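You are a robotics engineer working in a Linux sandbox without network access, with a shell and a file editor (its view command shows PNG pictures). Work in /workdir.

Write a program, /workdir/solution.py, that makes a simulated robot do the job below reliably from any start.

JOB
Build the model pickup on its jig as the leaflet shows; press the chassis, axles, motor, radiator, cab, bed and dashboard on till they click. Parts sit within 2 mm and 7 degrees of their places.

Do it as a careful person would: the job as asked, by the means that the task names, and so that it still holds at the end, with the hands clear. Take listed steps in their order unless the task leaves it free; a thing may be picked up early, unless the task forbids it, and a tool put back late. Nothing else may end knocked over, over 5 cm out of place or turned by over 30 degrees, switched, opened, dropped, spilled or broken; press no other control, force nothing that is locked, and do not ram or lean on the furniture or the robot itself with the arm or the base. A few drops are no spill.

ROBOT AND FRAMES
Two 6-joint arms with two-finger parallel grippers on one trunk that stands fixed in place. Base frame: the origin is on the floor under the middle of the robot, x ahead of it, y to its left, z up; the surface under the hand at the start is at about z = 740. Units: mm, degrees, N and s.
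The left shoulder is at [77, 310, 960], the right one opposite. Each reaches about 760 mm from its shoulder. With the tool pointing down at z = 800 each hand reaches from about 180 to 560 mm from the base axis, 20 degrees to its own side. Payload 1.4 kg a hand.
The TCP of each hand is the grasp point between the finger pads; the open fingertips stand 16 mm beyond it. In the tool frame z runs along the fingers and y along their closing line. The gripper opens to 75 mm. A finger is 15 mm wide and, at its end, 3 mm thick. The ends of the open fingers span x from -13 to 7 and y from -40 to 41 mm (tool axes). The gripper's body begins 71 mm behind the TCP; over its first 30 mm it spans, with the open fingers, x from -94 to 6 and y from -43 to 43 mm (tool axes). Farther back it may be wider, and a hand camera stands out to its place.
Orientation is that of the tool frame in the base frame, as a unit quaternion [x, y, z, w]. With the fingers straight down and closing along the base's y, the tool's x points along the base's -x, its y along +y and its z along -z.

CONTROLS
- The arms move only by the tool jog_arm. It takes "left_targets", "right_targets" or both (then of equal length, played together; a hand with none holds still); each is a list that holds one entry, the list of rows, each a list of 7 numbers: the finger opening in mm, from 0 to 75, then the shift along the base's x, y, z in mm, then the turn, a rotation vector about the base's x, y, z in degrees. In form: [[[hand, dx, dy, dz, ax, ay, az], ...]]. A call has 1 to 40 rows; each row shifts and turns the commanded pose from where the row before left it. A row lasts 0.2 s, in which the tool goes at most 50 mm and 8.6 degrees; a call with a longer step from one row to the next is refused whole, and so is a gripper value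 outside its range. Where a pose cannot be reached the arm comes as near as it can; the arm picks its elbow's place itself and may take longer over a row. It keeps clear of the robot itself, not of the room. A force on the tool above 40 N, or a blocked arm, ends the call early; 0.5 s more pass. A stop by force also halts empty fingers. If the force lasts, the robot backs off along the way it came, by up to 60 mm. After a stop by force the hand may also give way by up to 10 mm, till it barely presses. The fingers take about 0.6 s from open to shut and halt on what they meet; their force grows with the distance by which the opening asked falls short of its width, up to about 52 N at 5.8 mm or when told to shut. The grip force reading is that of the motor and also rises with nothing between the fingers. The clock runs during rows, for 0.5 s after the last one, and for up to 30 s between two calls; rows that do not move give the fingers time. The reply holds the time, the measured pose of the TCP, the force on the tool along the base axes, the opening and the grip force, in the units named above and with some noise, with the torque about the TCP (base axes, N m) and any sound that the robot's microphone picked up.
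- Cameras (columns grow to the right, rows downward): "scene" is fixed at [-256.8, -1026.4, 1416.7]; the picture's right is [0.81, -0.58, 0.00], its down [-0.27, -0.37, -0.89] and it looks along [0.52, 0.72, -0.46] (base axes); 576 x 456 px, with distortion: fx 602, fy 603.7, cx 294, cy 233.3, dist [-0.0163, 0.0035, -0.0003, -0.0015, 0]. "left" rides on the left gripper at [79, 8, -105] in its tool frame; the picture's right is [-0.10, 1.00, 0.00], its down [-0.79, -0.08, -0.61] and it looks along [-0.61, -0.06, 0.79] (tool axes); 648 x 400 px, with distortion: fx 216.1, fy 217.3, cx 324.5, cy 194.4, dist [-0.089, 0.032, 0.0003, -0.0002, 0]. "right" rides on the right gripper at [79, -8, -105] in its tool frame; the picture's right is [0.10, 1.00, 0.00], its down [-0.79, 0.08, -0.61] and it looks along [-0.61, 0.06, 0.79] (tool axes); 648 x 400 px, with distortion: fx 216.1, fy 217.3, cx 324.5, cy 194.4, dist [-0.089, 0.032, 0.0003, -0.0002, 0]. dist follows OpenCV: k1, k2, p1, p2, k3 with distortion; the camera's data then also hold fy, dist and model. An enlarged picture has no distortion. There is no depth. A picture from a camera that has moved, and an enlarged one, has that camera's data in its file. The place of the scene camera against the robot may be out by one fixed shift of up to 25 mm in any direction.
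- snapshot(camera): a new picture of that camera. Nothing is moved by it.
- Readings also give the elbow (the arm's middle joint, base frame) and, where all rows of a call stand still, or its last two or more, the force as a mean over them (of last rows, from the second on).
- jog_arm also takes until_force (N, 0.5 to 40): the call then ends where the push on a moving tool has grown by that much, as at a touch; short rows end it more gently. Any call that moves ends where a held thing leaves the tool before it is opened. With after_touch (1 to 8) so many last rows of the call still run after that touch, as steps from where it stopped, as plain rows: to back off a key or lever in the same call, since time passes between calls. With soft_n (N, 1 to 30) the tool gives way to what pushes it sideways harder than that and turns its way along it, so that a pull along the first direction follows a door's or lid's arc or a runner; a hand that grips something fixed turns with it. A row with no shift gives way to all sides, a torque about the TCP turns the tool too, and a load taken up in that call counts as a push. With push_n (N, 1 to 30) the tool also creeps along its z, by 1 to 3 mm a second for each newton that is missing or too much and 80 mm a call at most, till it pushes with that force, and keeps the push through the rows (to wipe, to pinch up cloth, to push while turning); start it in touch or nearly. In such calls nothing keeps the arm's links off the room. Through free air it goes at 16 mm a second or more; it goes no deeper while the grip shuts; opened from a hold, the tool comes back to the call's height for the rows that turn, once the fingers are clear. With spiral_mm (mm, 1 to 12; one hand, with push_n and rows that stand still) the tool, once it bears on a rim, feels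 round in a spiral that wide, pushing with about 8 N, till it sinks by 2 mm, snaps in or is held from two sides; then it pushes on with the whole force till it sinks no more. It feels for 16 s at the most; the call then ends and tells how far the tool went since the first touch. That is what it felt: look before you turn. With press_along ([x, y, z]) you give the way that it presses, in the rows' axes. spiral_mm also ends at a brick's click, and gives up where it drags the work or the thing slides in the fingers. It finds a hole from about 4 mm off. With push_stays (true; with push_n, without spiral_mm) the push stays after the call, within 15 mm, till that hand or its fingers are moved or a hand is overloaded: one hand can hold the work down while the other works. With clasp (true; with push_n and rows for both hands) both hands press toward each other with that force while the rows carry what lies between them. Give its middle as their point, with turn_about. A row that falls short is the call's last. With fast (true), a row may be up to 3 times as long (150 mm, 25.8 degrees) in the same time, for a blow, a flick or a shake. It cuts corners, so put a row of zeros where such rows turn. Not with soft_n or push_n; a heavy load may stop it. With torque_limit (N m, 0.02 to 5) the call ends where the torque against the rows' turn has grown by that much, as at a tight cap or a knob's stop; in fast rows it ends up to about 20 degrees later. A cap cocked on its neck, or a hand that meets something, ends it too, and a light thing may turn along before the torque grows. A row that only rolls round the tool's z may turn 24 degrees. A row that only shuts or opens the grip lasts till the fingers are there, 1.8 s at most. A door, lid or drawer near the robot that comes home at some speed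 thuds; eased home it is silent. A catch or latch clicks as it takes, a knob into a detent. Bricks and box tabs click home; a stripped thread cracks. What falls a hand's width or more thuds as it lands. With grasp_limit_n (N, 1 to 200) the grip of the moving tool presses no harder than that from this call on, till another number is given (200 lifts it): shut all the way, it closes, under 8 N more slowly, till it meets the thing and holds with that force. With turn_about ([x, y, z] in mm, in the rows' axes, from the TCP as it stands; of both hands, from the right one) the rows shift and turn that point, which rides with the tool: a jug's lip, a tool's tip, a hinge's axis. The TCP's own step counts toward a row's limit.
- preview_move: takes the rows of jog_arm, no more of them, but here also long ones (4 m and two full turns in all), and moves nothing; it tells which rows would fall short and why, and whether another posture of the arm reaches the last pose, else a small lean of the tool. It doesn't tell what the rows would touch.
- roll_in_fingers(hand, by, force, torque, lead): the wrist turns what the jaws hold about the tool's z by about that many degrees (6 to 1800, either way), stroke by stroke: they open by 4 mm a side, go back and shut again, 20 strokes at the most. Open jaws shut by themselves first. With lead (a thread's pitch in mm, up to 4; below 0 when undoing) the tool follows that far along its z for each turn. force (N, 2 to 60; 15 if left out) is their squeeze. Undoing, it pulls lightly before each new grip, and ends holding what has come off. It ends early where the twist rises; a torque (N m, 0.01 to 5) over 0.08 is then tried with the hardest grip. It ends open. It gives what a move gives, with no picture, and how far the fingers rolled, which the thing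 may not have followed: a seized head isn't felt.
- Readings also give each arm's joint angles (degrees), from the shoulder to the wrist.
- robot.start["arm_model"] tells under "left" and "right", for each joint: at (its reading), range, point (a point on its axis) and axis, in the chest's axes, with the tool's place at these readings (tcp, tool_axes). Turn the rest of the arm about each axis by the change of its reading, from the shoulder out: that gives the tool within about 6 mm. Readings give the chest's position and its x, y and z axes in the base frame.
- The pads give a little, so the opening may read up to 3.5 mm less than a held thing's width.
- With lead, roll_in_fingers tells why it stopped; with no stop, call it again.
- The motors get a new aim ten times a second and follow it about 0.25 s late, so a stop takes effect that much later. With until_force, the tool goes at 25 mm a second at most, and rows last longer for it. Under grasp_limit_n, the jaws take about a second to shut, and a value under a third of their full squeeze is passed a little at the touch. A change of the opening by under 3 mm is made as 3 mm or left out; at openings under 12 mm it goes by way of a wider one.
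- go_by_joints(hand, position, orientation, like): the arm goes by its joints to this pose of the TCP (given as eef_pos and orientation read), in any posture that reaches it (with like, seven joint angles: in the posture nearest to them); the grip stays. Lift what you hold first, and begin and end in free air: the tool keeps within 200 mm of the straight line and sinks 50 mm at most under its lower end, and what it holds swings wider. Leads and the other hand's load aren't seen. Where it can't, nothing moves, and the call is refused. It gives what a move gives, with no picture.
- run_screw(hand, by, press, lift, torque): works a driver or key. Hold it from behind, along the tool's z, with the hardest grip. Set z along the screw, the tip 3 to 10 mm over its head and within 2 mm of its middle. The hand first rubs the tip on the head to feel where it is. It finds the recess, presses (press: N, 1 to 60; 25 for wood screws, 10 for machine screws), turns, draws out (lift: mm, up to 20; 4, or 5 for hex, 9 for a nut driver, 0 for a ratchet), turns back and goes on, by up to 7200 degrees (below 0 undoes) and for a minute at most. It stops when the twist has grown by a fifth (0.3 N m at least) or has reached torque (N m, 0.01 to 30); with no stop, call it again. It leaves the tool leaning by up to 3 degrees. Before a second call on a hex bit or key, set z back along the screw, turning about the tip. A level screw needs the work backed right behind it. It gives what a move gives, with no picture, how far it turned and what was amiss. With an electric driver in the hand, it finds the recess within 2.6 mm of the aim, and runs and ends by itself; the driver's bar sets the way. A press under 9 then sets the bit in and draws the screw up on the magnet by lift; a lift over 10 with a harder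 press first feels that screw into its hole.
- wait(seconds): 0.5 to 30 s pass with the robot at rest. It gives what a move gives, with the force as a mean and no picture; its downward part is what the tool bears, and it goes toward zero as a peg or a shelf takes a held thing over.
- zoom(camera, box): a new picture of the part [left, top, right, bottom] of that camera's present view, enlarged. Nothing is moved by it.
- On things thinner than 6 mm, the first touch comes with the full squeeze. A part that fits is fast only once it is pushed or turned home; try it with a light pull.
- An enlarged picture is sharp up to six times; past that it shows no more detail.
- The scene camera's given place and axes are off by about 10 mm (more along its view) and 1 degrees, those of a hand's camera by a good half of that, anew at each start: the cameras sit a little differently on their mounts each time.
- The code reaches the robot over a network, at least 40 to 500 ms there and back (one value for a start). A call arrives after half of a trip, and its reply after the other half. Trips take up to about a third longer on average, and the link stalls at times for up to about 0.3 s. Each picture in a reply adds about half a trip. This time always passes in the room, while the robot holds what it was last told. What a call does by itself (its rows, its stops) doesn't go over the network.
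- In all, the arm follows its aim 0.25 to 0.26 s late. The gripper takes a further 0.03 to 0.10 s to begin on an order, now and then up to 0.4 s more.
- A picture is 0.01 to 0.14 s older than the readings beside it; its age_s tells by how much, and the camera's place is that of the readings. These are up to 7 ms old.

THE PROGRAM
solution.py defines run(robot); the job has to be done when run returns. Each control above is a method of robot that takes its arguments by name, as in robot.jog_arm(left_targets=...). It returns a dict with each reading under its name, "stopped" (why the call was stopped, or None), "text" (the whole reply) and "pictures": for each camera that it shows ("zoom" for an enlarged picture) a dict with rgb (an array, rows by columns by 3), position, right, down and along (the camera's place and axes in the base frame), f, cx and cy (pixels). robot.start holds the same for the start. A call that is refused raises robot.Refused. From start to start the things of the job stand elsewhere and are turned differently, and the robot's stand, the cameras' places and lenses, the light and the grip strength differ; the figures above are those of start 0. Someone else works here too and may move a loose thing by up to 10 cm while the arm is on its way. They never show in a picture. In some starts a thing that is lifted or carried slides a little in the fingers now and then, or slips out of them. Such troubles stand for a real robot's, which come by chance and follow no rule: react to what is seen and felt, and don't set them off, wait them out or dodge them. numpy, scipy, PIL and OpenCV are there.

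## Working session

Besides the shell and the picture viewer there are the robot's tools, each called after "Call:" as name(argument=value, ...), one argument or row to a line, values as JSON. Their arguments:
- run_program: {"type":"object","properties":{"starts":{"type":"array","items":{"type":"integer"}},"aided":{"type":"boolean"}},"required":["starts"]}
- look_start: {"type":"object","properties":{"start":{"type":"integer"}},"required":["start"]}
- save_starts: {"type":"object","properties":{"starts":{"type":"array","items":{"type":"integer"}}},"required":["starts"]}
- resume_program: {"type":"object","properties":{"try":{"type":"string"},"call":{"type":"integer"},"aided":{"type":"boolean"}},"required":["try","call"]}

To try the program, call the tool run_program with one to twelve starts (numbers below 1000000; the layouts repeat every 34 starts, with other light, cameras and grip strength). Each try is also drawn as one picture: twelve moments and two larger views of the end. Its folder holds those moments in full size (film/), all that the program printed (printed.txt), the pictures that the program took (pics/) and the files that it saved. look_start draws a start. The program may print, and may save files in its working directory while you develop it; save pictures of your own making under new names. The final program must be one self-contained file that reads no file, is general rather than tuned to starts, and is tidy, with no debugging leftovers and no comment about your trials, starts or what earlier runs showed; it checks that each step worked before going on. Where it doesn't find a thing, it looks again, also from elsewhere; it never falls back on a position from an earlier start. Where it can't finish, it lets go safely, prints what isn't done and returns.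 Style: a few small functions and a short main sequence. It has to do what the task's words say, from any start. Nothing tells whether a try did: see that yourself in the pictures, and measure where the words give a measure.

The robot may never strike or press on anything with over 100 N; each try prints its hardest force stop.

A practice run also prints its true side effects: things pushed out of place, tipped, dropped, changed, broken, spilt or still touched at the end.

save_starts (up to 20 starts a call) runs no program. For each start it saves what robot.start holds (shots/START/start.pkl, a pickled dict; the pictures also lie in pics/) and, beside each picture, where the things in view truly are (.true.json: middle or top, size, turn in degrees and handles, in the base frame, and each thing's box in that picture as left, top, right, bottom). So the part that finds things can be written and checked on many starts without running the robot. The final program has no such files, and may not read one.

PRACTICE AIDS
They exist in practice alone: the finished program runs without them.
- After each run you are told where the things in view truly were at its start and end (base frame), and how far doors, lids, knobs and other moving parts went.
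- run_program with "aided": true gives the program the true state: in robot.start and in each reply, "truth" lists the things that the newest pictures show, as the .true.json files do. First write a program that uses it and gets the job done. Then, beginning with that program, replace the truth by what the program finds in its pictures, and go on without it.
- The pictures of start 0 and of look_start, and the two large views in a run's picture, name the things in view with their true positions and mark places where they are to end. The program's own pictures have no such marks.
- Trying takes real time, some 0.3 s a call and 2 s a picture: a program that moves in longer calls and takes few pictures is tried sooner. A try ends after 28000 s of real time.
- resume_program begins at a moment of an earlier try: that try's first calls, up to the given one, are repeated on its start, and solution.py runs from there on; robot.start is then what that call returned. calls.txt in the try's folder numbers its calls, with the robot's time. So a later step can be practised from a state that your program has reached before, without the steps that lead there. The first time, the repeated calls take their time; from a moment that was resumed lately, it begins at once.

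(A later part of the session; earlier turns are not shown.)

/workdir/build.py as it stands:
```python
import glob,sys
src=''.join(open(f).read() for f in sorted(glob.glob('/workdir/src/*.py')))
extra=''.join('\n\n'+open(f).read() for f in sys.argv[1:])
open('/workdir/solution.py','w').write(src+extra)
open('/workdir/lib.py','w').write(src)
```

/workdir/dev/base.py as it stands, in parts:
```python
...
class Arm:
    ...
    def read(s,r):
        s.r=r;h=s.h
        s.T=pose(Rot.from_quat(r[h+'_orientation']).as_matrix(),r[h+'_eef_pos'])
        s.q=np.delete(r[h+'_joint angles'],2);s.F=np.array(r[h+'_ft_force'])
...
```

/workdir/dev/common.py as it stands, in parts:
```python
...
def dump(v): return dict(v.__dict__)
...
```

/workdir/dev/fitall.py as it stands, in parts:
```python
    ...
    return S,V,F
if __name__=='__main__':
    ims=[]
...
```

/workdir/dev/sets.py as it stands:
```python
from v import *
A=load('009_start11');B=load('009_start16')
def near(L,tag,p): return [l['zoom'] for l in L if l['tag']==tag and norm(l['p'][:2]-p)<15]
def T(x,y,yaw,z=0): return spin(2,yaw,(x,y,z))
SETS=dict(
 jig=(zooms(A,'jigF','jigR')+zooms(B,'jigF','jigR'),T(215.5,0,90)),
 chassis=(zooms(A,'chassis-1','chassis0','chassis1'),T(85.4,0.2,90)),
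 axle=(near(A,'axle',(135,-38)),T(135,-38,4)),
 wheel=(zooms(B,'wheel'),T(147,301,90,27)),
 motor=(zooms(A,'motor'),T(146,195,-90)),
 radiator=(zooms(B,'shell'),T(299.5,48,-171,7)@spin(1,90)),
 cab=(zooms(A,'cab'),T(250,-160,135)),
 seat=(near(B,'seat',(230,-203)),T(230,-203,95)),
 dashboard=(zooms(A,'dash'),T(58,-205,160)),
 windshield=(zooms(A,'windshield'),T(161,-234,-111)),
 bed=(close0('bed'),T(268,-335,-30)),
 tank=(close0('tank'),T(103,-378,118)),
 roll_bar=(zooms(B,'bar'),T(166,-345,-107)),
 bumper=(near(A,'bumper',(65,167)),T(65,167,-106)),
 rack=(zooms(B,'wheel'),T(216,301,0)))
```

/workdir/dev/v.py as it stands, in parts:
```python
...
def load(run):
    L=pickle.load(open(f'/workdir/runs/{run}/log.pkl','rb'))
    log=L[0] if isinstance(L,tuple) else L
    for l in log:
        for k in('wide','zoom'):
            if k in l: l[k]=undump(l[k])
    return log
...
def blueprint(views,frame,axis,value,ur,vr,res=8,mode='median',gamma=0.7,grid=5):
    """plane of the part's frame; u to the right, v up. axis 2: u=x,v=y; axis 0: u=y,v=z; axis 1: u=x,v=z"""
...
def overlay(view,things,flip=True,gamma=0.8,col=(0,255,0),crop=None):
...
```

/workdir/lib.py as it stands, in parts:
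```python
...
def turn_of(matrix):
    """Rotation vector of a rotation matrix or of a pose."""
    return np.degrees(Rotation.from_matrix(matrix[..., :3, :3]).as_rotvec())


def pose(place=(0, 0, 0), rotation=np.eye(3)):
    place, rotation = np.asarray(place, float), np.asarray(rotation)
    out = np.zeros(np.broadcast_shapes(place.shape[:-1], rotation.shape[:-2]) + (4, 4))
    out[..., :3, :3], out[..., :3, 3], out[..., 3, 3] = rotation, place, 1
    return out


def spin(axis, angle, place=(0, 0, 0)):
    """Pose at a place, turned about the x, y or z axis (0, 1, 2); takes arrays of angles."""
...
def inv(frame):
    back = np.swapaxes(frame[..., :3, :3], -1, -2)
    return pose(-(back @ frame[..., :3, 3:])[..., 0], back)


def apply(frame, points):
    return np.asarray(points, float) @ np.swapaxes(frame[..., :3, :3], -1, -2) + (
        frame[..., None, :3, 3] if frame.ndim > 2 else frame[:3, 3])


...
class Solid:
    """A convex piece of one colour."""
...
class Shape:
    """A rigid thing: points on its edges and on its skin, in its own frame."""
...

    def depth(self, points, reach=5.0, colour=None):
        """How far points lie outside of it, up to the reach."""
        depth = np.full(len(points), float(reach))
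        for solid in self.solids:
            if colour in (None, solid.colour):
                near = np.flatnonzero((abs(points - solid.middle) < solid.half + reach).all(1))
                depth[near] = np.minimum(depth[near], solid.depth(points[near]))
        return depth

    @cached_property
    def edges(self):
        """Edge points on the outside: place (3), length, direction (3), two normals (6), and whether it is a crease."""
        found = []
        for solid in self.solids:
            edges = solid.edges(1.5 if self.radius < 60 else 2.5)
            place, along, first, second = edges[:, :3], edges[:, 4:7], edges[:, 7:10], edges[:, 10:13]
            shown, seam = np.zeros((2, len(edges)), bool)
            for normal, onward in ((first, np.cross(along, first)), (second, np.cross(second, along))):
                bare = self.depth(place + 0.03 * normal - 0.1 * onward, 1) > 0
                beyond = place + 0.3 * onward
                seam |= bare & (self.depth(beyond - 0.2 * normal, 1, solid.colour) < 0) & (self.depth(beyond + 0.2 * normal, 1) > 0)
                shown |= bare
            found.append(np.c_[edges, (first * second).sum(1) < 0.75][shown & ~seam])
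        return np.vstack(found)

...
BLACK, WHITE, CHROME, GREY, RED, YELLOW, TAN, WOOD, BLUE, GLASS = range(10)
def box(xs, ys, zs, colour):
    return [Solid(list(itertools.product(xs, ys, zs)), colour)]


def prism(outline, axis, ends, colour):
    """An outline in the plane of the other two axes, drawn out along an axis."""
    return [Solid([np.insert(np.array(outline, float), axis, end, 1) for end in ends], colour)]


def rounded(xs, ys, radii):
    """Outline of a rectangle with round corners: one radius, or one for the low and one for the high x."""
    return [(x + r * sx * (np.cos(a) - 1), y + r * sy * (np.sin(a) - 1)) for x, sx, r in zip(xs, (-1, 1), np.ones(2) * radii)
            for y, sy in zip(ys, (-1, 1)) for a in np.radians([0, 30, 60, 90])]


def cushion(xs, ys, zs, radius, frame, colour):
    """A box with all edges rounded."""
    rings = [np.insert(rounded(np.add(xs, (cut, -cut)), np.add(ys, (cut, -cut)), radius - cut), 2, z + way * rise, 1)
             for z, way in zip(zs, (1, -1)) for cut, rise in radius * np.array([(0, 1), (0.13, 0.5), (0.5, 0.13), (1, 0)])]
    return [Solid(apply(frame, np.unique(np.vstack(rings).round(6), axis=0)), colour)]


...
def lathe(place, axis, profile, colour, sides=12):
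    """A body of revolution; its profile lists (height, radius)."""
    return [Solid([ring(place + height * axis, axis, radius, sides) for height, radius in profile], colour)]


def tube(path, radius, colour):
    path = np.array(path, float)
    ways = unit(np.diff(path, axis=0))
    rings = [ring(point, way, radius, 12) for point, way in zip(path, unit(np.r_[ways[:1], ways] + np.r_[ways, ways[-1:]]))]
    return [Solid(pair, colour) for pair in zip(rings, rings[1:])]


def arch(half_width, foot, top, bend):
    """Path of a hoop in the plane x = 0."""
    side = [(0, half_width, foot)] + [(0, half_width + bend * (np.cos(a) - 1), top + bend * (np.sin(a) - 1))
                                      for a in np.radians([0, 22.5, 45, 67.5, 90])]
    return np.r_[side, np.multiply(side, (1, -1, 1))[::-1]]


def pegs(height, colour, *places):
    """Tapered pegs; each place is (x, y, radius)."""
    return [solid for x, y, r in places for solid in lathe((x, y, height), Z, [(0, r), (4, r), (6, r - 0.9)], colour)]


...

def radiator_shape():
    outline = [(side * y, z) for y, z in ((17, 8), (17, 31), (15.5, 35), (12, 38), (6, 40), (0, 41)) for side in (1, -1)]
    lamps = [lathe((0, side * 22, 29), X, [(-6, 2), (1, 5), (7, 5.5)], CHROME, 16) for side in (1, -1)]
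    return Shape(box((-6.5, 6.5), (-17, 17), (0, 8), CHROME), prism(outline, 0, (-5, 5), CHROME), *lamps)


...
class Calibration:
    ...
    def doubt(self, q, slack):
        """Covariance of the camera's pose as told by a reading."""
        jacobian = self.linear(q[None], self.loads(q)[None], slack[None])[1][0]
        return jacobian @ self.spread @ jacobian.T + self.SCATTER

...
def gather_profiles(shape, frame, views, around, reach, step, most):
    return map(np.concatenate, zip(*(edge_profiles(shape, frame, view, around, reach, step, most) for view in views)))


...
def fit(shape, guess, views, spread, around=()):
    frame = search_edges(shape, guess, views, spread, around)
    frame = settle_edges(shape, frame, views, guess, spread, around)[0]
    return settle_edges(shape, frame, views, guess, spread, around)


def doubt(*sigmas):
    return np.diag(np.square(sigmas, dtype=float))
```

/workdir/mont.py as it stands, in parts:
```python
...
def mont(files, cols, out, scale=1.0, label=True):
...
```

View /workdir/m.png

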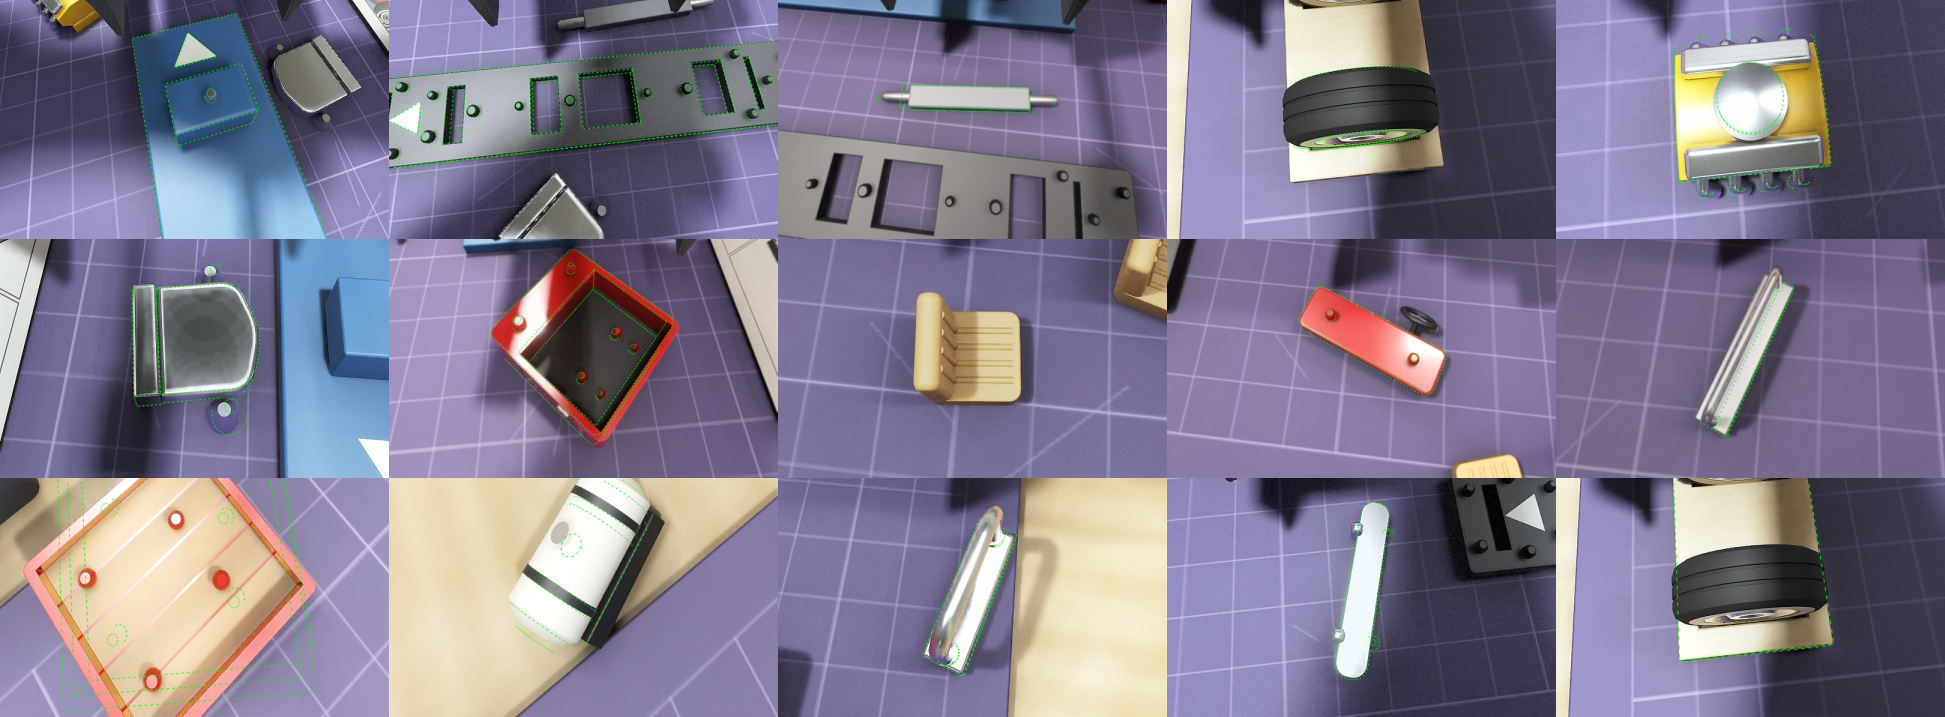

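```bash
cd /workdir && python3 - <<'E'
s=open('src/03_shapes.py').read()
s=s.replace('''    def depth(self, points, reach=5.0, colour=None):
        """How far points lie outside of it, up to the reach."""
        depth = np.full(len(points), float(reach))
        for solid in self.solids:
            if colour in (None, solid.colour):
                near = np.flatnonzero((abs(points - solid.middle) < solid.half + reach).all(1))
                depth[near] = np.minimum(depth[near], solid.depth(points[near]))
        return depth
''','''    def depth(self, points, reach, solids=None):
        """How far points lie outside of it (or of some of its pieces), up to the reach."""
        depth = np.full(len(points), float(reach))
        for solid in self.solids if solids is None else solids:
            near = np.flatnonzero((abs(points - solid.middle) < solid.half + reach).all(1))
            depth[near] = np.minimum(depth[near], solid.depth(points[near]))
        return depth
''')
s=s.replace('''            shown, seam = np.zeros((2, len(edges)), bool)
''','''            shown, seam = np.zeros((2, len(edges)), bool)
            alike = [other for other in self.solids if other is not solid and other.colour == solid.colour]
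''')
s=s.replace("self.depth(beyond - 0.2 * normal, 1, solid.colour)","self.depth(beyond - 0.2 * normal, 1, alike)")
open('src/03_shapes.py','w').write(s)
E
cat > dev/parts.txt <<'E'


# ---------------------------------------------------------------- the kit (x ahead, y left, z up from the foot)

def jig_shape():
    return Shape(box((-100_a, 100_a), (-35_a, 35_a), (0, 10_a), BLUE), box((33_a, 57_a), (-20_a, 20_a), (10_a, 34_a), BLUE),
                 box((-57_b, -33_b), (-20_a, 20_a), (10_a, 34_a), BLUE), pegs(34_a, GREY, (45_a, 0, 2.8_a), (-45_b, 0, 2.2_a)),
                 prism([(74_a, 13_a), (74_a, -13_a), (94.5_a, 0)], 2, (10_a, 10_a + 0.15), WHITE))


def chassis_shape():
    bars = [(-93.8_a, -80_a), (-62.7_a, -28.4_a), (2.3_b, 13.8_a), (29.4_a, 64.8_a), (74.5_a, 103.8_a)]
    studs = [(x, side * y, 2.3_a) for x, y in ((117_a, 12_a), (-117_b, 12_a), (98_a, 16_a), (-88_a, 16_a)) for side in (1, -1)]
    keys = [(81_a, 10_b, 2.7_a), (81_a, -10_b, 2_a), (59_a, 0, 2.7_a), (35_a, 0, 2_a), (8_a, 0, 2.7_a), (-34_a, 0, 2_a), (-56_a, 0, 2.7_a), (-102_a, 0, 2_a)]
    return Shape(prism(rounded((-123, -97_a), (-22_a, 22_a), (3, 0)), 2, (0, 10), BLACK),
                 prism(rounded((110.3_a, 123), (-22_a, 22_a), (0, 3)), 2, (0, 10), BLACK),
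                 *(box((-97_a, 110.3_a), ys, (0, 10), BLACK) for ys in ((-22_a, -14_a), (14_a, 22_a))),
                 *(box(xs, (-14_a, 14_a), (0, 10), BLACK) for xs in bars), pegs(10, BLACK, *studs, *keys),
                 prism([(87.6_a, 8_b), (87.6_a, -8_b), (103.3_a, 0)], 2, (10, 10.15), WHITE))


def axle_shape():
    return Shape(box((-6_a, 6_a), (-35_a, 35_a), (0, 10_a), GREY),
                 *(lathe((0, 0, 5_a), way, [(35_a, 3_a), (48_a, 3_a), (50_a, 2_a)], CHROME) for way in (Y, -Y)))


def wheel_shape():
    tyre = [(-8_a, 19.5_a), (-6_a, 22_a), (-3_a, 23_a), (3_a, 23_a), (6_a, 22_a), (8_a, 19.5_a)]
    return Shape(lathe((0, 0, 0), Y, tyre, BLACK, 32), lathe((0, 0, 0), Y, [(-8_a - 0.1, 17.5_a), (8_a + 0.1, 17.5_a)], WHITE, 32),
                 lathe((0, 0, 0), Y, [(-8_a - 0.2, 13.5_a), (8_a + 0.2, 13.5_a)], CHROME, 32))


def motor_shape():
    block = [(side * y, z) for y, z in ((12_a, 9_a), (17_a, 18_a), (17_b, 23_a), (6_a, 29_a)) for side in (1, -1)]
    covers = [cushion((-18_b, 18_b), (-4_a, 4_a), (0, 3.5_a), 1.2, spin(0, -side * 27_a, (0, side * 11.5_a, 26_a)), CHROME) for side in (1, -1)]
    pipes = [tube([(x, side * 16, 18_c), (x, side * 19.5_a, 17_c), (x - 2_a, side * 20.5_a, 5_a)], 1.7_a, CHROME)
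             for x in np.arange(-1.5, 2) * 8.5_a + 0.5_a for side in (1, -1)]
    return Shape(box((-22_a, 22_b), (-13_a, 13_a), (0, 9_a), YELLOW), prism(block, 0, (-21_a, 21_b), YELLOW), *covers, *pipes,
                 lathe((0, 0, 0), Z, [(33_a, 9_b), (36.5_a, 9_b), (38_a, 1)], CHROME, 24))


def radiator_shape():
    outline = [(side * y, z) for y, z in ((16.5_a, 8_a), (16.5_a, 30_a), (15_a, 35_a), (12_a, 38_a), (6_a, 40_a), (0, 41_a)) for side in (1, -1)]
    lamps = [lathe((0, side * 22_a, 28_a), X, [(-5_b, 2_a), (1_a, 4.5_a), (7_a, 5.2_a)], CHROME, 16) for side in (1, -1)]
    return Shape(box((-6, 6_b), (-17_a, 17_a), (0, 8_a), CHROME), prism(outline, 0, (-5_a, 5_c), CHROME), *lamps)


def cab_shape():
    return Shape(prism(rounded((14_a, 30_a), (-28_a, 28_a), (0, 3_a)), 2, (0, 32_a), RED),
                 prism(rounded((-30_a, -27_a), (-28_a, 28_a), (2.9, 0)), 2, (0, 32_a), RED),
                 *(box((-27_a, 14_a), ys, (0, 32_a), RED) for ys in ((-28_a, -25_a), (25_a, 28_a))),
                 box((-27_a, 14_a), (-25_a, 25_a), (0, 10_a), BLACK), pegs(32_a, RED, (22_a, 18_a, 2.7_a), (22_a, -18_a, 2_a)),
                 pegs(10_a, RED, *((x, y, r) for x, r in ((-9_a, 2.3_a), (-19_a, 1.8_a)) for y in (13_a, -13_a))))


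def seat_shape():
    return Shape(cushion((-11_a, 11_a), (-11_b, 11_b), (-1, 12_a), 2_a, pose(), TAN),
                 cushion((-3_a, 3_a), (-11_c, 11_c), (0, 24_a), 2.2, spin(1, -8_a, (-8_b, 0, 11)), TAN))


def dashboard_shape():
    rim = [(0, 7.5_a * np.cos(a), 7.5_a * np.sin(a)) for a in np.radians(np.arange(0, 361, 22.5))]
    return Shape(prism(rounded((-8.5_a, 8.5_a), (-28_a, 28_a), 2_a), 2, (0, 12_a), RED), pegs(12_a, RED, (0.1_a, 18_a, 2.1_a), (0.1_a, -18_a, 2.1_b)),
                 tube(apply(spin(1, 15_b, (-15_a, 13_a, 9_a)), rim), 1.2_a, BLACK), tube([(-8.5_a, 13_a, 7_a), (-15_a, 13_a, 9_a)], 1.2, BLACK))


def windshield_shape():
    rake = spin(1, -8_a, (0.1_a, 0, 8_b))
    return Shape(box((-5_a, 5_a), (-27_a, 27_a), (0, 8_b), CHROME), tube(apply(rake, arch(24.5_a, 0, 20.5_a, 4_a)), 1.7_a, CHROME),
                 [Solid(apply(rake, list(itertools.product((-0.5, 0.5), (-23.5, 23.5), (0, 19.5)))), GLASS)])


def bed_shape():
    return Shape(prism(rounded((28_a, 31_a), (-28_b, 28_b), (0, 2)), 2, (0, 34_a), RED),
                 prism(rounded((-31_a, -28_a), (-28_b, 28_b), (2, 0)), 2, (0, 34_a), RED),
                 *(box((-28_a, 28_a), ys, (11_a, 34_a), RED) for ys in ((-28_b, -25_a), (25_a, 28_b))),
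                 box((-28_a, -17_a), (-28_b, 28_b), (0, 11_a), RED), box((-1_a, 28_a), (-28_b, 28_b), (0, 11_a), RED),
                 box((-28_a, 28_a), (-25_a, 25_a), (11_a, 22_a), WOOD),
                 pegs(22_a, RED, *((x, side * y, 2.3_a) for x, y in ((20_a, 16_a), (-14_a, 10_a)) for side in (1, -1))))


def tank_shape():
    return Shape(box((-8_a, 8_a), (-15_a, 15_a), (0, 8_b), BLACK),
                 lathe((0, 0, 15.5_a), Y, [(-19_a, 6_a), (-16_a, 10_a), (16_a, 10_a), (19_a, 6_a)], WHITE, 24),
                 *(lathe((0, y, 15.5_a), Y, [(-1_a, 10_a + 0.3), (1_a, 10_a + 0.3)], BLACK, 24) for y in (-9_a, 9_a)),
                 lathe((0, 0, 0), Z, [(25, 2.5_a), (28_a, 2.5_a)], CHROME))


def roll_bar_shape():
    return Shape(box((-7_a, 7_a), (-23.5_a, 23.5_a), (0, 8_a), CHROME), tube(arch(19.5_a, 8_a, 44_a, 8_b), 3_a, CHROME),
                 *(lathe((0, y, 0), Z, [(8_a, 3.6_a), (11_a, 3.6_a)], CHROME) for y in (-19.5_a, 19.5_a)))


def bumper_shape():
    return Shape(prism(rounded((-6_a, 6_a), (-33_a, 33_a), 5_a), 2, (0, 12_a), CHROME),
                 *(lathe((6.5_a, y, 0), Z, [(1_a, 1), (3_a, 2.4_a), (14_a, 2.4_a), (16_a, 1)], CHROME) for y in (-20_a, 20_a)))


def rack_shape():
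    return Shape(box((-87_a, 87_a), (-24_a, 24_a), (0, 12_a), WOOD))
E
cat > dev/tune.py <<'E'
import re,sys,os,time
from sets import *
import lib
PF='/workdir/dev/pose_%s.pkl'
TOK=re.compile(r'(\d+\.?\d*)_([a-z]\w*)')
def source(n):
    s=open('/workdir/dev/parts.txt').read();return re.search(r'def %s_shape\(\):\n(?:    .*\n)+'%n,s).group(0)
def build(src,vals,n):
    g=dict(vars(lib));exec(TOK.sub(lambda m:'(%r)'%vals[m.group(0)],src),g);return g[n+'_shape']()
def score(S,F,V,sig):
    w,J,c=gather_profiles(S,F,V,(),sig*2.5,0.1,1500);o=(np.arange(c.shape[1])-c.shape[1]//2)*0.1
    return w@(c*np.exp(-.5*(o/sig)**2)).max(1)/w.sum()
def tune(n,rounds=((1,0.8),(0.5,0.5),(0.25,0.3),(0.12,0.25))):
    src=source(n);vals={m.group(0):float(m.group(1)) for m in TOK.finditer(src)};V,F=SETS[n];V=V[:12]
    tilt=10 if n in('tank','radiator','wheel','bed') else 0.02
    if os.path.exists(PF%n): F=pickle.load(open(PF%n,'rb'))
    else: F=fit(build(src,vals,n),F,V,doubt(4,4,3 if tilt>1 else .02,tilt,tilt,8))[0]
    for step,sig in rounds:
        S=build(src,vals,n);F=fit(S,F,V,doubt(.7,.7,.7 if tilt>1 else .02,tilt/8,tilt/8,1))[0];best=score(S,F,V,sig)
        for k in vals:
            st=step*(0.4 if vals[k]<3.7 else 1)
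            for d in(st,-st):
                n_=0
                while n_<3:
                    t=dict(vals);t[k]+=d
                    try: s=score(build(src,t,n),F,V,sig)
                    except Exception as e: s=-1
                    if s<=best+2e-4: break
                    best,vals=s,t;n_+=1
                if n_: break
    S=build(src,vals,n);F,C,q=fit(S,F,V,doubt(.5,.5,.5 if tilt>1 else .02,tilt/8,tilt/8,1));pickle.dump(F,open(PF%n,'wb'))
    names={k:'%s_%s'%(('%.1f'%abs(v)).rstrip('0').rstrip('.') or '0',chr(97+i%26)+('' if i<26 else 'x')) for i,(k,v) in enumerate(vals.items())}
    new=TOK.sub(lambda m:('-' if vals[m.group(0)]<0 else '')+names[m.group(0)],src).replace('--','')
    s=open('/workdir/dev/parts.txt').read();open('/workdir/dev/parts.txt','w').write(s.replace(src,new))
    print(n,round(q,2),F[:3,3],turn_of(F),flush=True)
def export(): open('/workdir/src/04_parts.py','w').write(TOK.sub(lambda m:m.group(1),open('/workdir/dev/parts.txt').read()))
def show(names,k=4,out='m.png',crop=(440,400),scale=1):
    ims=[]
    for n in names:
        src=source(n);S=build(src,{m.group(0):float(m.group(1)) for m in TOK.finditer(src)},n);V,F=SETS[n]
        if os.path.exists(PF%n): F=pickle.load(open(PF%n,'rb'))
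        ims+=[overlay(V[i],[(S,F)],crop=crop) for i in np.linspace(0,len(V)-1,k).round().astype(int)]
    mont(ims,k,out,scale)
if __name__=='__main__':
    for n in sys.argv[1:]: tune(n)
E
sed -i "s/T(268,-335,-30)/T(268,-335,8)/; s/T(65,167,-106)/T(65,167,74)/; s/T(103,-378,118)/T(103,-378,118)@spin(1,-20)/" dev/sets.py
export OMP_NUM_THREADS=1 OPENBLAS_NUM_THREADS=1; python3 build.py; cd dev; python3 -c "
from tune import *
import lib
for n in('bed','tank'):
    V,F=SETS[n];S=getattr(lib,n+'_shape')();R=[]
    for dyaw in (range(0,360,15) if n=='bed' else (0,)):
      for t in ((0,) if n=='bed' else (0,40)):
        G,C,q=fit(S,F@spin(2,dyaw)@spin(1,t),V,doubt(5,5,3,8,8,8));R.append((q,G))
    q,G=max(R,key=lambda r:r[0]);print(n,q,G[:3,3],turn_of(G));pickle.dump(G,open(PF%n,'wb'))
show(['bed','tank','seat','motor'],out='../m.png')
"
```

```text
bed 0.3701544310701567 [ 272.   -331.34   -7.51] [0.77 0.73 2.03]
tank 0.408099223284658 [ 100.55 -372.4    -0.08] [ 25.09 -16.69 116.16]
```

View /workdir/m.png

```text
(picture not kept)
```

```bash
cd /workdir/dev && sed -i 's/crop=(440,400)/crop=(440,384)/' tune.py && export OMP_NUM_THREADS=1 OPENBLAS_NUM_THREADS=1; (python3 tune.py jig axle wheel motor radiator cab seat > /tmp/t1.txt 2>&1 &) ; sleep 1; timeout 570 python3 tune.py dashboard windshield bed tank roll_bar bumper rack chassis; cat /tmp/t1.txt
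```

```text
dashboard 0.56 [  60.2  -209.84    0.03] [  0.    -0.   157.96]
windshield 0.49 [ 160.13 -234.37    0.1 ] [   0.01    0.01 -111.04]
bed 0.56 [ 274.08 -332.78   -7.91] [-0.06  0.02  1.31]
tank 0.46 [ 100.29 -372.81    0.12] [ 24.99 -14.87 115.49]
roll_bar 0.65 [ 165.08 -344.51   -0.02] [  -0.01   -0.   -107.19]
bumper 0.68 [ 64.44 166.34  -0.07] [ 0.  -0.  74.3]
rack 0.57 [216.51 300.31   0.04] [-0.    0.01  0.01]
chassis 0.75 [85.43  0.25  0.24] [ 0.03 -0.03 90.01]
jig 0.65 [215.12   0.18   0.1 ] [ 0.02 -0.02 89.9 ]
axle 0.63 [134.22 -37.75   0.02] [ 0.   -0.    4.23]
wheel 0.78 [146.28 301.42  27.21] [-1.85  2.46 89.8 ]
motor 0.55 [145.29 195.44   0.03] [ -0.     0.   -89.96]
radiator 0.63 [298.26  50.92   8.03] [ 123.22    9.31 -122.53]
cab 0.51 [ 247.78 -162.47   -0.08] [ -0.    -0.01 135.69]
seat 0.4 [ 229.17 -203.53   -0.01] [ 0.   -0.   95.11]
```

```bash
cd /workdir/dev && export OMP_NUM_THREADS=1 OPENBLAS_NUM_THREADS=1; python3 -c "
from tune import *
export()
show(['bed','cab','seat','motor'],out='../m.png');show(['dashboard','windshield','radiator','tank'],out='../m2.png')
"; grep -v '^$' ../src/04_parts.py
```

```text
# ---------------------------------------------------------------- the kit (x ahead, y left, z up from the foot)
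def jig_shape():
    return Shape(box((-99.6, 99.6), (-34.8, 34.8), (0, 10), BLUE), box((33.5, 56.9), (-19.8, 19.8), (10, 32.1), BLUE),
                 box((-56.9, -33.2), (-19.8, 19.8), (10, 32.1), BLUE), pegs(32.1, GREY, (45.2, 0, 2.8), (-44.8, 0, 2.1)),
                 prism([(74, 13), (74, -13), (94.2, 0)], 2, (10, 10 + 0.15), WHITE))
def chassis_shape():
    bars = [(-93.8, -81), (-63.2, -28.4), (2, 13.7), (29.4, 65), (74.4, 103.8)]
    studs = [(x, side * y, 2.4) for x, y in ((117, 12), (-117, 12), (98.1, 16), (-88, 16)) for side in (1, -1)]
    keys = [(81.1, 10, 2.9), (81.1, -10, 2), (59, 0, 2.9), (35, 0, 2), (7.9, 0, 2.9), (-34.1, 0, 2), (-56.5, 0, 2.9), (-102, 0, 2)]
    return Shape(prism(rounded((-123, -97.8), (-21.8, 21.8), (3, 0)), 2, (0, 10), BLACK),
                 prism(rounded((110.3, 123), (-21.8, 21.8), (0, 3)), 2, (0, 10), BLACK),
                 *(box((-97.8, 110.3), ys, (0, 10), BLACK) for ys in ((-21.8, -14.2), (14.2, 21.8))),
                 *(box(xs, (-14.2, 14.2), (0, 10), BLACK) for xs in bars), pegs(10, BLACK, *studs, *keys),
                 prism([(88, 8), (88, -8), (103.7, 0)], 2, (10, 10.15), WHITE))
def axle_shape():
    return Shape(box((-5.9, 5.9), (-33.7, 33.7), (0, 9.8), GREY),
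                 *(lathe((0, 0, 5.2), way, [(33.7, 3), (48.1, 3), (50.1, 1.7)], CHROME) for way in (Y, -Y)))
def wheel_shape():
    tyre = [(-8, 19.5), (-6.6, 22), (-4.1, 23), (4.1, 23), (6.6, 22), (8, 19.5)]
    return Shape(lathe((0, 0, 0), Y, tyre, BLACK, 32), lathe((0, 0, 0), Y, [(-8 - 0.1, 18.5), (8 + 0.1, 18.5)], WHITE, 32),
                 lathe((0, 0, 0), Y, [(-8 - 0.2, 14.1), (8 + 0.2, 14.1)], CHROME, 32))
def motor_shape():
    block = [(side * y, z) for y, z in ((13.1, 9), (17.2, 16.8), (16.2, 23.2), (3.3, 27.8)) for side in (1, -1)]
    covers = [cushion((-19, 19), (-3.6, 3.6), (0, 3.5), 1.2, spin(0, -side * 27, (0, side * 13, 25.5)), CHROME) for side in (1, -1)]
    pipes = [tube([(x, side * 16, 18.5), (x, side * 17.4, 15.8), (x - 0.6, side * 17.2, 5.2)], 1, CHROME)
             for x in np.arange(-1.5, 2) * 8.5 + 0.3 for side in (1, -1)]
    return Shape(box((-19.9, 21.6), (-12.9, 12.9), (0, 9), YELLOW), prism(block, 0, (-20.8, 20.9), YELLOW), *covers, *pipes,
                 lathe((0, 0, 0), Z, [(32.2, 10), (36.4, 10), (38, 1)], CHROME, 24))
def radiator_shape():
    outline = [(side * y, z) for y, z in ((17.8, 8.4), (17.8, 31.2), (15.9, 35.8), (11.6, 38), (5.5, 40), (0, 41)) for side in (1, -1)]
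    lamps = [lathe((0, side * 22.5, 27.1), X, [(-2.6, 2), (2.2, 3.5), (5.8, 5.2)], CHROME, 16) for side in (1, -1)]
    return Shape(box((-6, 7.4), (-17.8, 17.8), (0, 8.4), CHROME), prism(outline, 0, (-3.9, 5), CHROME), *lamps)
def cab_shape():
    return Shape(prism(rounded((12.8, 30.9), (-28.4, 28.4), (0, 3.1)), 2, (0, 28.2), RED),
                 prism(rounded((-30.9, -28.1), (-28.4, 28.4), (2.9, 0)), 2, (0, 28.2), RED),
                 *(box((-28.1, 12.8), ys, (0, 28.2), RED) for ys in ((-28.4, -25.2), (25.2, 28.4))),
                 box((-28.1, 12.8), (-25.2, 25.2), (0, 10), BLACK), pegs(28.2, RED, (22, 19.8, 0.9), (22, -19.8, 2)),
                 pegs(10, RED, *((x, y, r) for x, r in ((-9.1, 0.5), (-21.5, 0.5)) for y in (13.5, -13.5))))
def seat_shape():
    return Shape(cushion((-12, 12), (-11, 11), (-1, 13.8), 2.8, pose(), TAN),
                 cushion((-3.1, 3.1), (-7.8, 7.8), (0, 21.1), 2.2, spin(1, -9.2, (-5, 0, 11)), TAN))
def dashboard_shape():
    rim = [(0, 7 * np.cos(a), 7 * np.sin(a)) for a in np.radians(np.arange(0, 361, 22.5))]
    return Shape(prism(rounded((-8.8, 8.8), (-28.6, 28.6), 2.2), 2, (0, 10), RED), pegs(10, RED, (0.2, 18, 1.9), (0.2, -18, 2)),
                 tube(apply(spin(1, 14.8, (-15.5, 13, 9)), rim), 1.1, BLACK), tube([(-8.8, 13, 5), (-15.5, 13, 9)], 1.2, BLACK))
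def windshield_shape():
    rake = spin(1, -8.5, (-0.5, 0, 7.8))
    return Shape(box((-4.9, 4.9), (-26.6, 26.6), (0, 7.8), CHROME), tube(apply(rake, arch(23.8, 0, 19.8, 4)), 1.3, CHROME),
                 [Solid(apply(rake, list(itertools.product((-0.5, 0.5), (-23.5, 23.5), (0, 19.5)))), GLASS)])
def bed_shape():
    return Shape(prism(rounded((28.8, 29.5), (-28, 28), (0, 2)), 2, (0, 34), RED),
                 prism(rounded((-29.5, -28.8), (-28, 28), (2, 0)), 2, (0, 34), RED),
                 *(box((-28.8, 28.8), ys, (8, 34), RED) for ys in ((-28, -25.1), (25.1, 28))),
                 box((-28.8, -17), (-28, 28), (0, 8), RED), box((-1, 28.8), (-28, 28), (0, 8), RED),
                 box((-28.8, 28.8), (-25.1, 25.1), (8, 24.2), WOOD),
                 pegs(24.2, RED, *((x, side * y, 0.9) for x, y in ((19.8, 15.2), (-12.5, 10)) for side in (1, -1))))
def tank_shape():
    return Shape(box((-7.9, 7.9), (-15, 15), (0, 5), BLACK),
                 lathe((0, 0, 15.5), Y, [(-17.2, 6.5), (-17, 10), (17, 10), (17.2, 6.5)], WHITE, 24),
                 *(lathe((0, y, 15.5), Y, [(-1, 10 + 0.3), (1, 10 + 0.3)], BLACK, 24) for y in (-9, 9)),
                 lathe((0, 0, 0), Z, [(25, 2), (27.8, 2)], CHROME))
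def roll_bar_shape():
    return Shape(box((-6.5, 6.5), (-22.6, 22.6), (0, 8), CHROME), tube(arch(20, 8, 43.2, 8.8), 2.7, CHROME),
                 *(lathe((0, y, 0), Z, [(8, 2.8), (12, 2.8)], CHROME) for y in (-20, 20)))
def bumper_shape():
    return Shape(prism(rounded((-5.8, 5.8), (-33, 33), 5), 2, (0, 11.4), CHROME),
                 *(lathe((6.5, y, 0), Z, [(1.4, 1), (2, 2.4), (15.2, 2.4), (16.4, 1)], CHROME) for y in (-20, 20)))
def rack_shape():
    return Shape(box((-87.1, 87.1), (-23.8, 23.8), (0, 12.2), WOOD))
```

View /workdir/m.png

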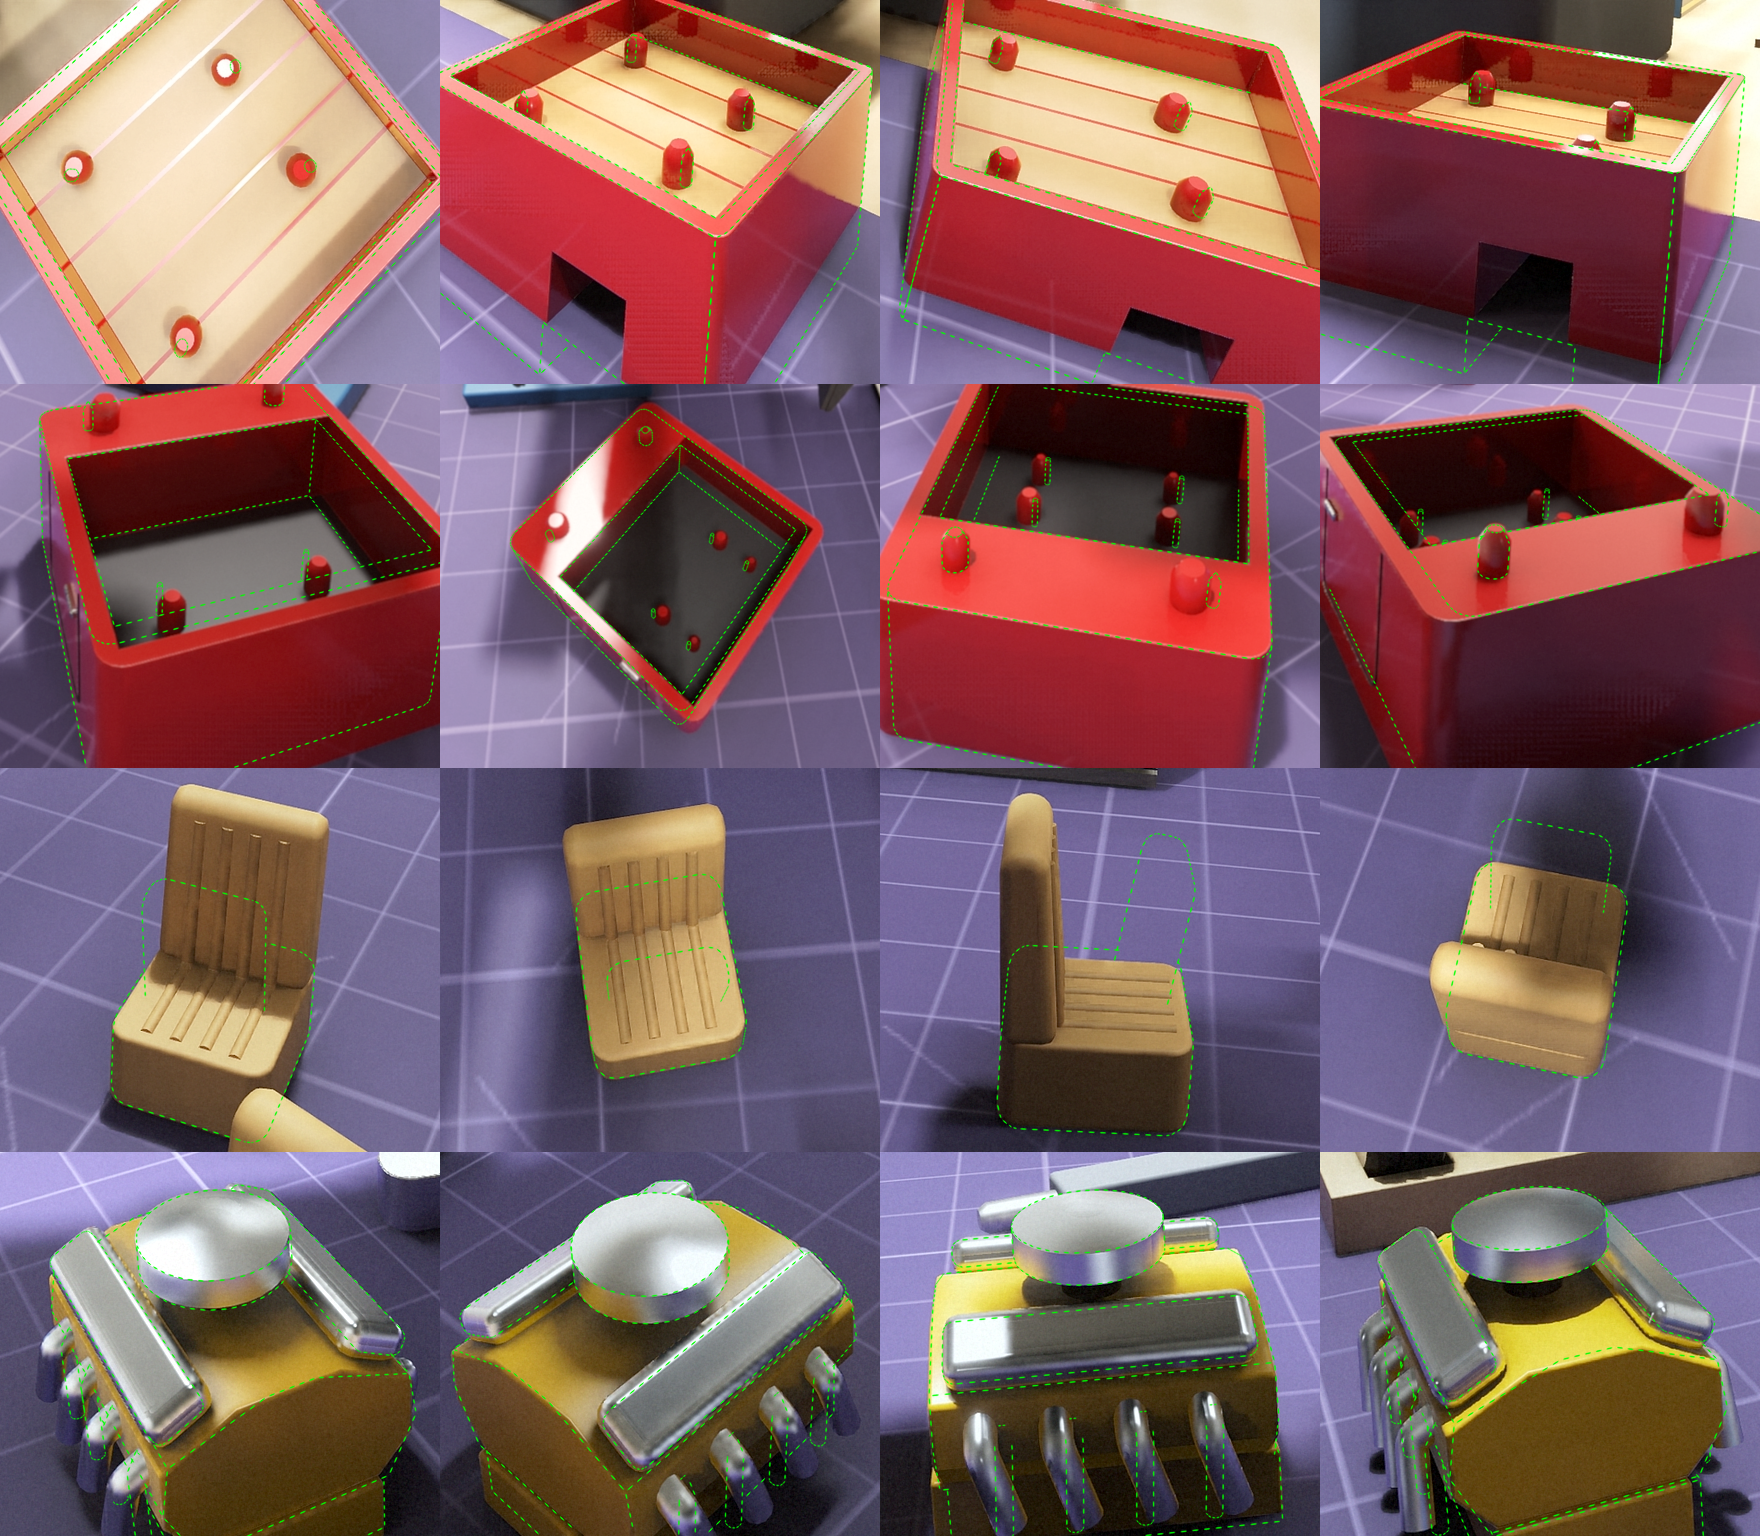

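View /workdir/m2.png

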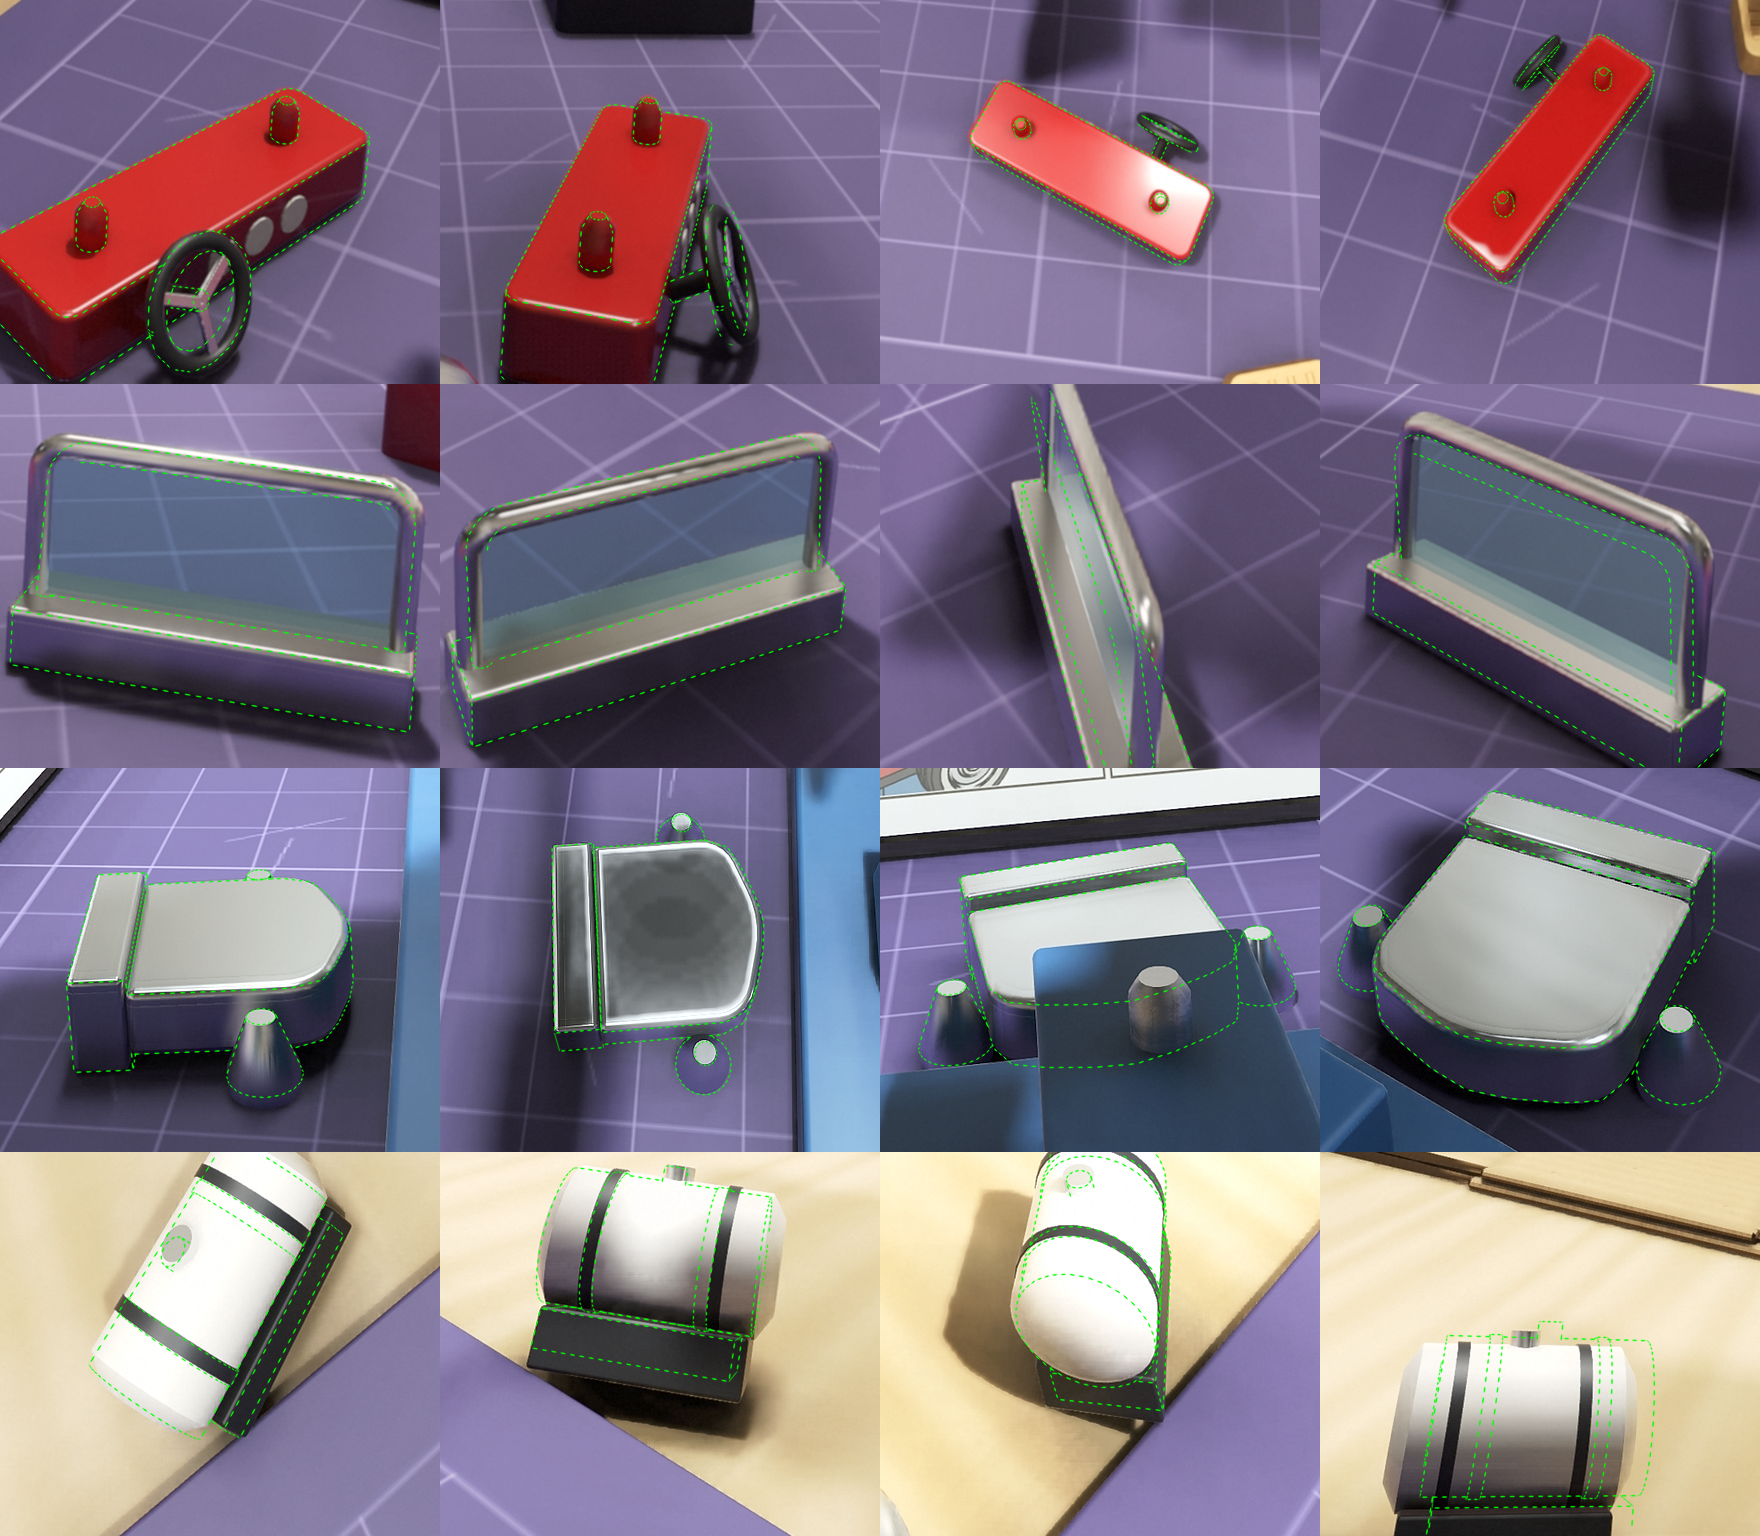

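```bash
cd /workdir/dev && export OMP_NUM_THREADS=1 OPENBLAS_NUM_THREADS=1; python3 -c "
from tune import *
P=lambda n:pickle.load(open(PF%n,'rb'))
ims=[]
F=P('cab');V=SETS['cab'][0]
ims+=[blueprint(V,F,2,z,(-38,38),(-34,34),6,'mean',.6) for z in (28,34)]
ims+=[blueprint([V[2],V[6],V[5],V[3]],F,2,z,(-38,38),(-34,34),6,'mean',.5) for z in (12,14)]
F=P('bed')@pose((0,0,7.91));V=SETS['bed'][0]
ims+=[blueprint(V,F,2,z,(-38,38),(-34,34),6,'mean',.8) for z in (26,22)]
ims+=[blueprint([v for v in V if apply(inv(F),v.camera[:3,3])[1]>60],F,1,28,(-38,38),(-14,54),6,'mean',.6)]
F=P('seat')@spin(2,180);V=SETS['seat'][0];print([apply(inv(F),v.camera[:3,3]).round() for v in V])
ims+=[blueprint([v for v in V if apply(inv(F),v.camera[:3,3])[1]<-70],F,1,-11,(-25,25),(-5,40),9,'mean',.8)]
F=P('motor')@spin(2,180);V=SETS['motor'][0];print([apply(inv(F),v.camera[:3,3]).round() for v in V])
c=lambda v:apply(inv(F),v.camera[:3,3])
ims+=[blueprint([max(V,key=lambda v:abs(c(v)[1]))],F,1,np.sign(c(max(V,key=lambda v:abs(c(v)[1])))[1])*20.5,(-25,25),(-5,40),9,'mean',.6)]
v=max(V,key=lambda v:c(v)[0]);ims+=[blueprint([v],F,0,21,(-25,25),(-5,40),9,'mean',.6)]
v=min(V,key=lambda v:c(v)[0]);ims+=[blueprint([v],F,0,-21,(-25,25),(-5,40),9,'mean',.6)]
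F=P('windshield')@spin(2,180);V=SETS['windshield'][0]
ims+=[blueprint(V,F,2,28.5,(-38,38),(-34,34),6,'mean',.8)]
mont(ims,4,'../m.png')
"
```

```text
[array([136.,  42., 125.]), array([148., -47., 100.]), array([ 55.,  -8., 185.]), array([  78., -102.,  136.]), array([  4., -29., 215.]), array([  -8., -153.,   98.]), array([-87., -95., 135.]), array([-54., -10., 185.])]
[array([127., -54., 130.]), array([150.,  33., 103.]), array([ 55.,   2., 187.]), array([ 86.,  95., 139.]), array([  4.,  27., 220.]), array([  6., 153., 102.]), array([-79., 104., 140.]), array([-53.,  15., 188.]), array([-150.,   42.,  102.])]
```

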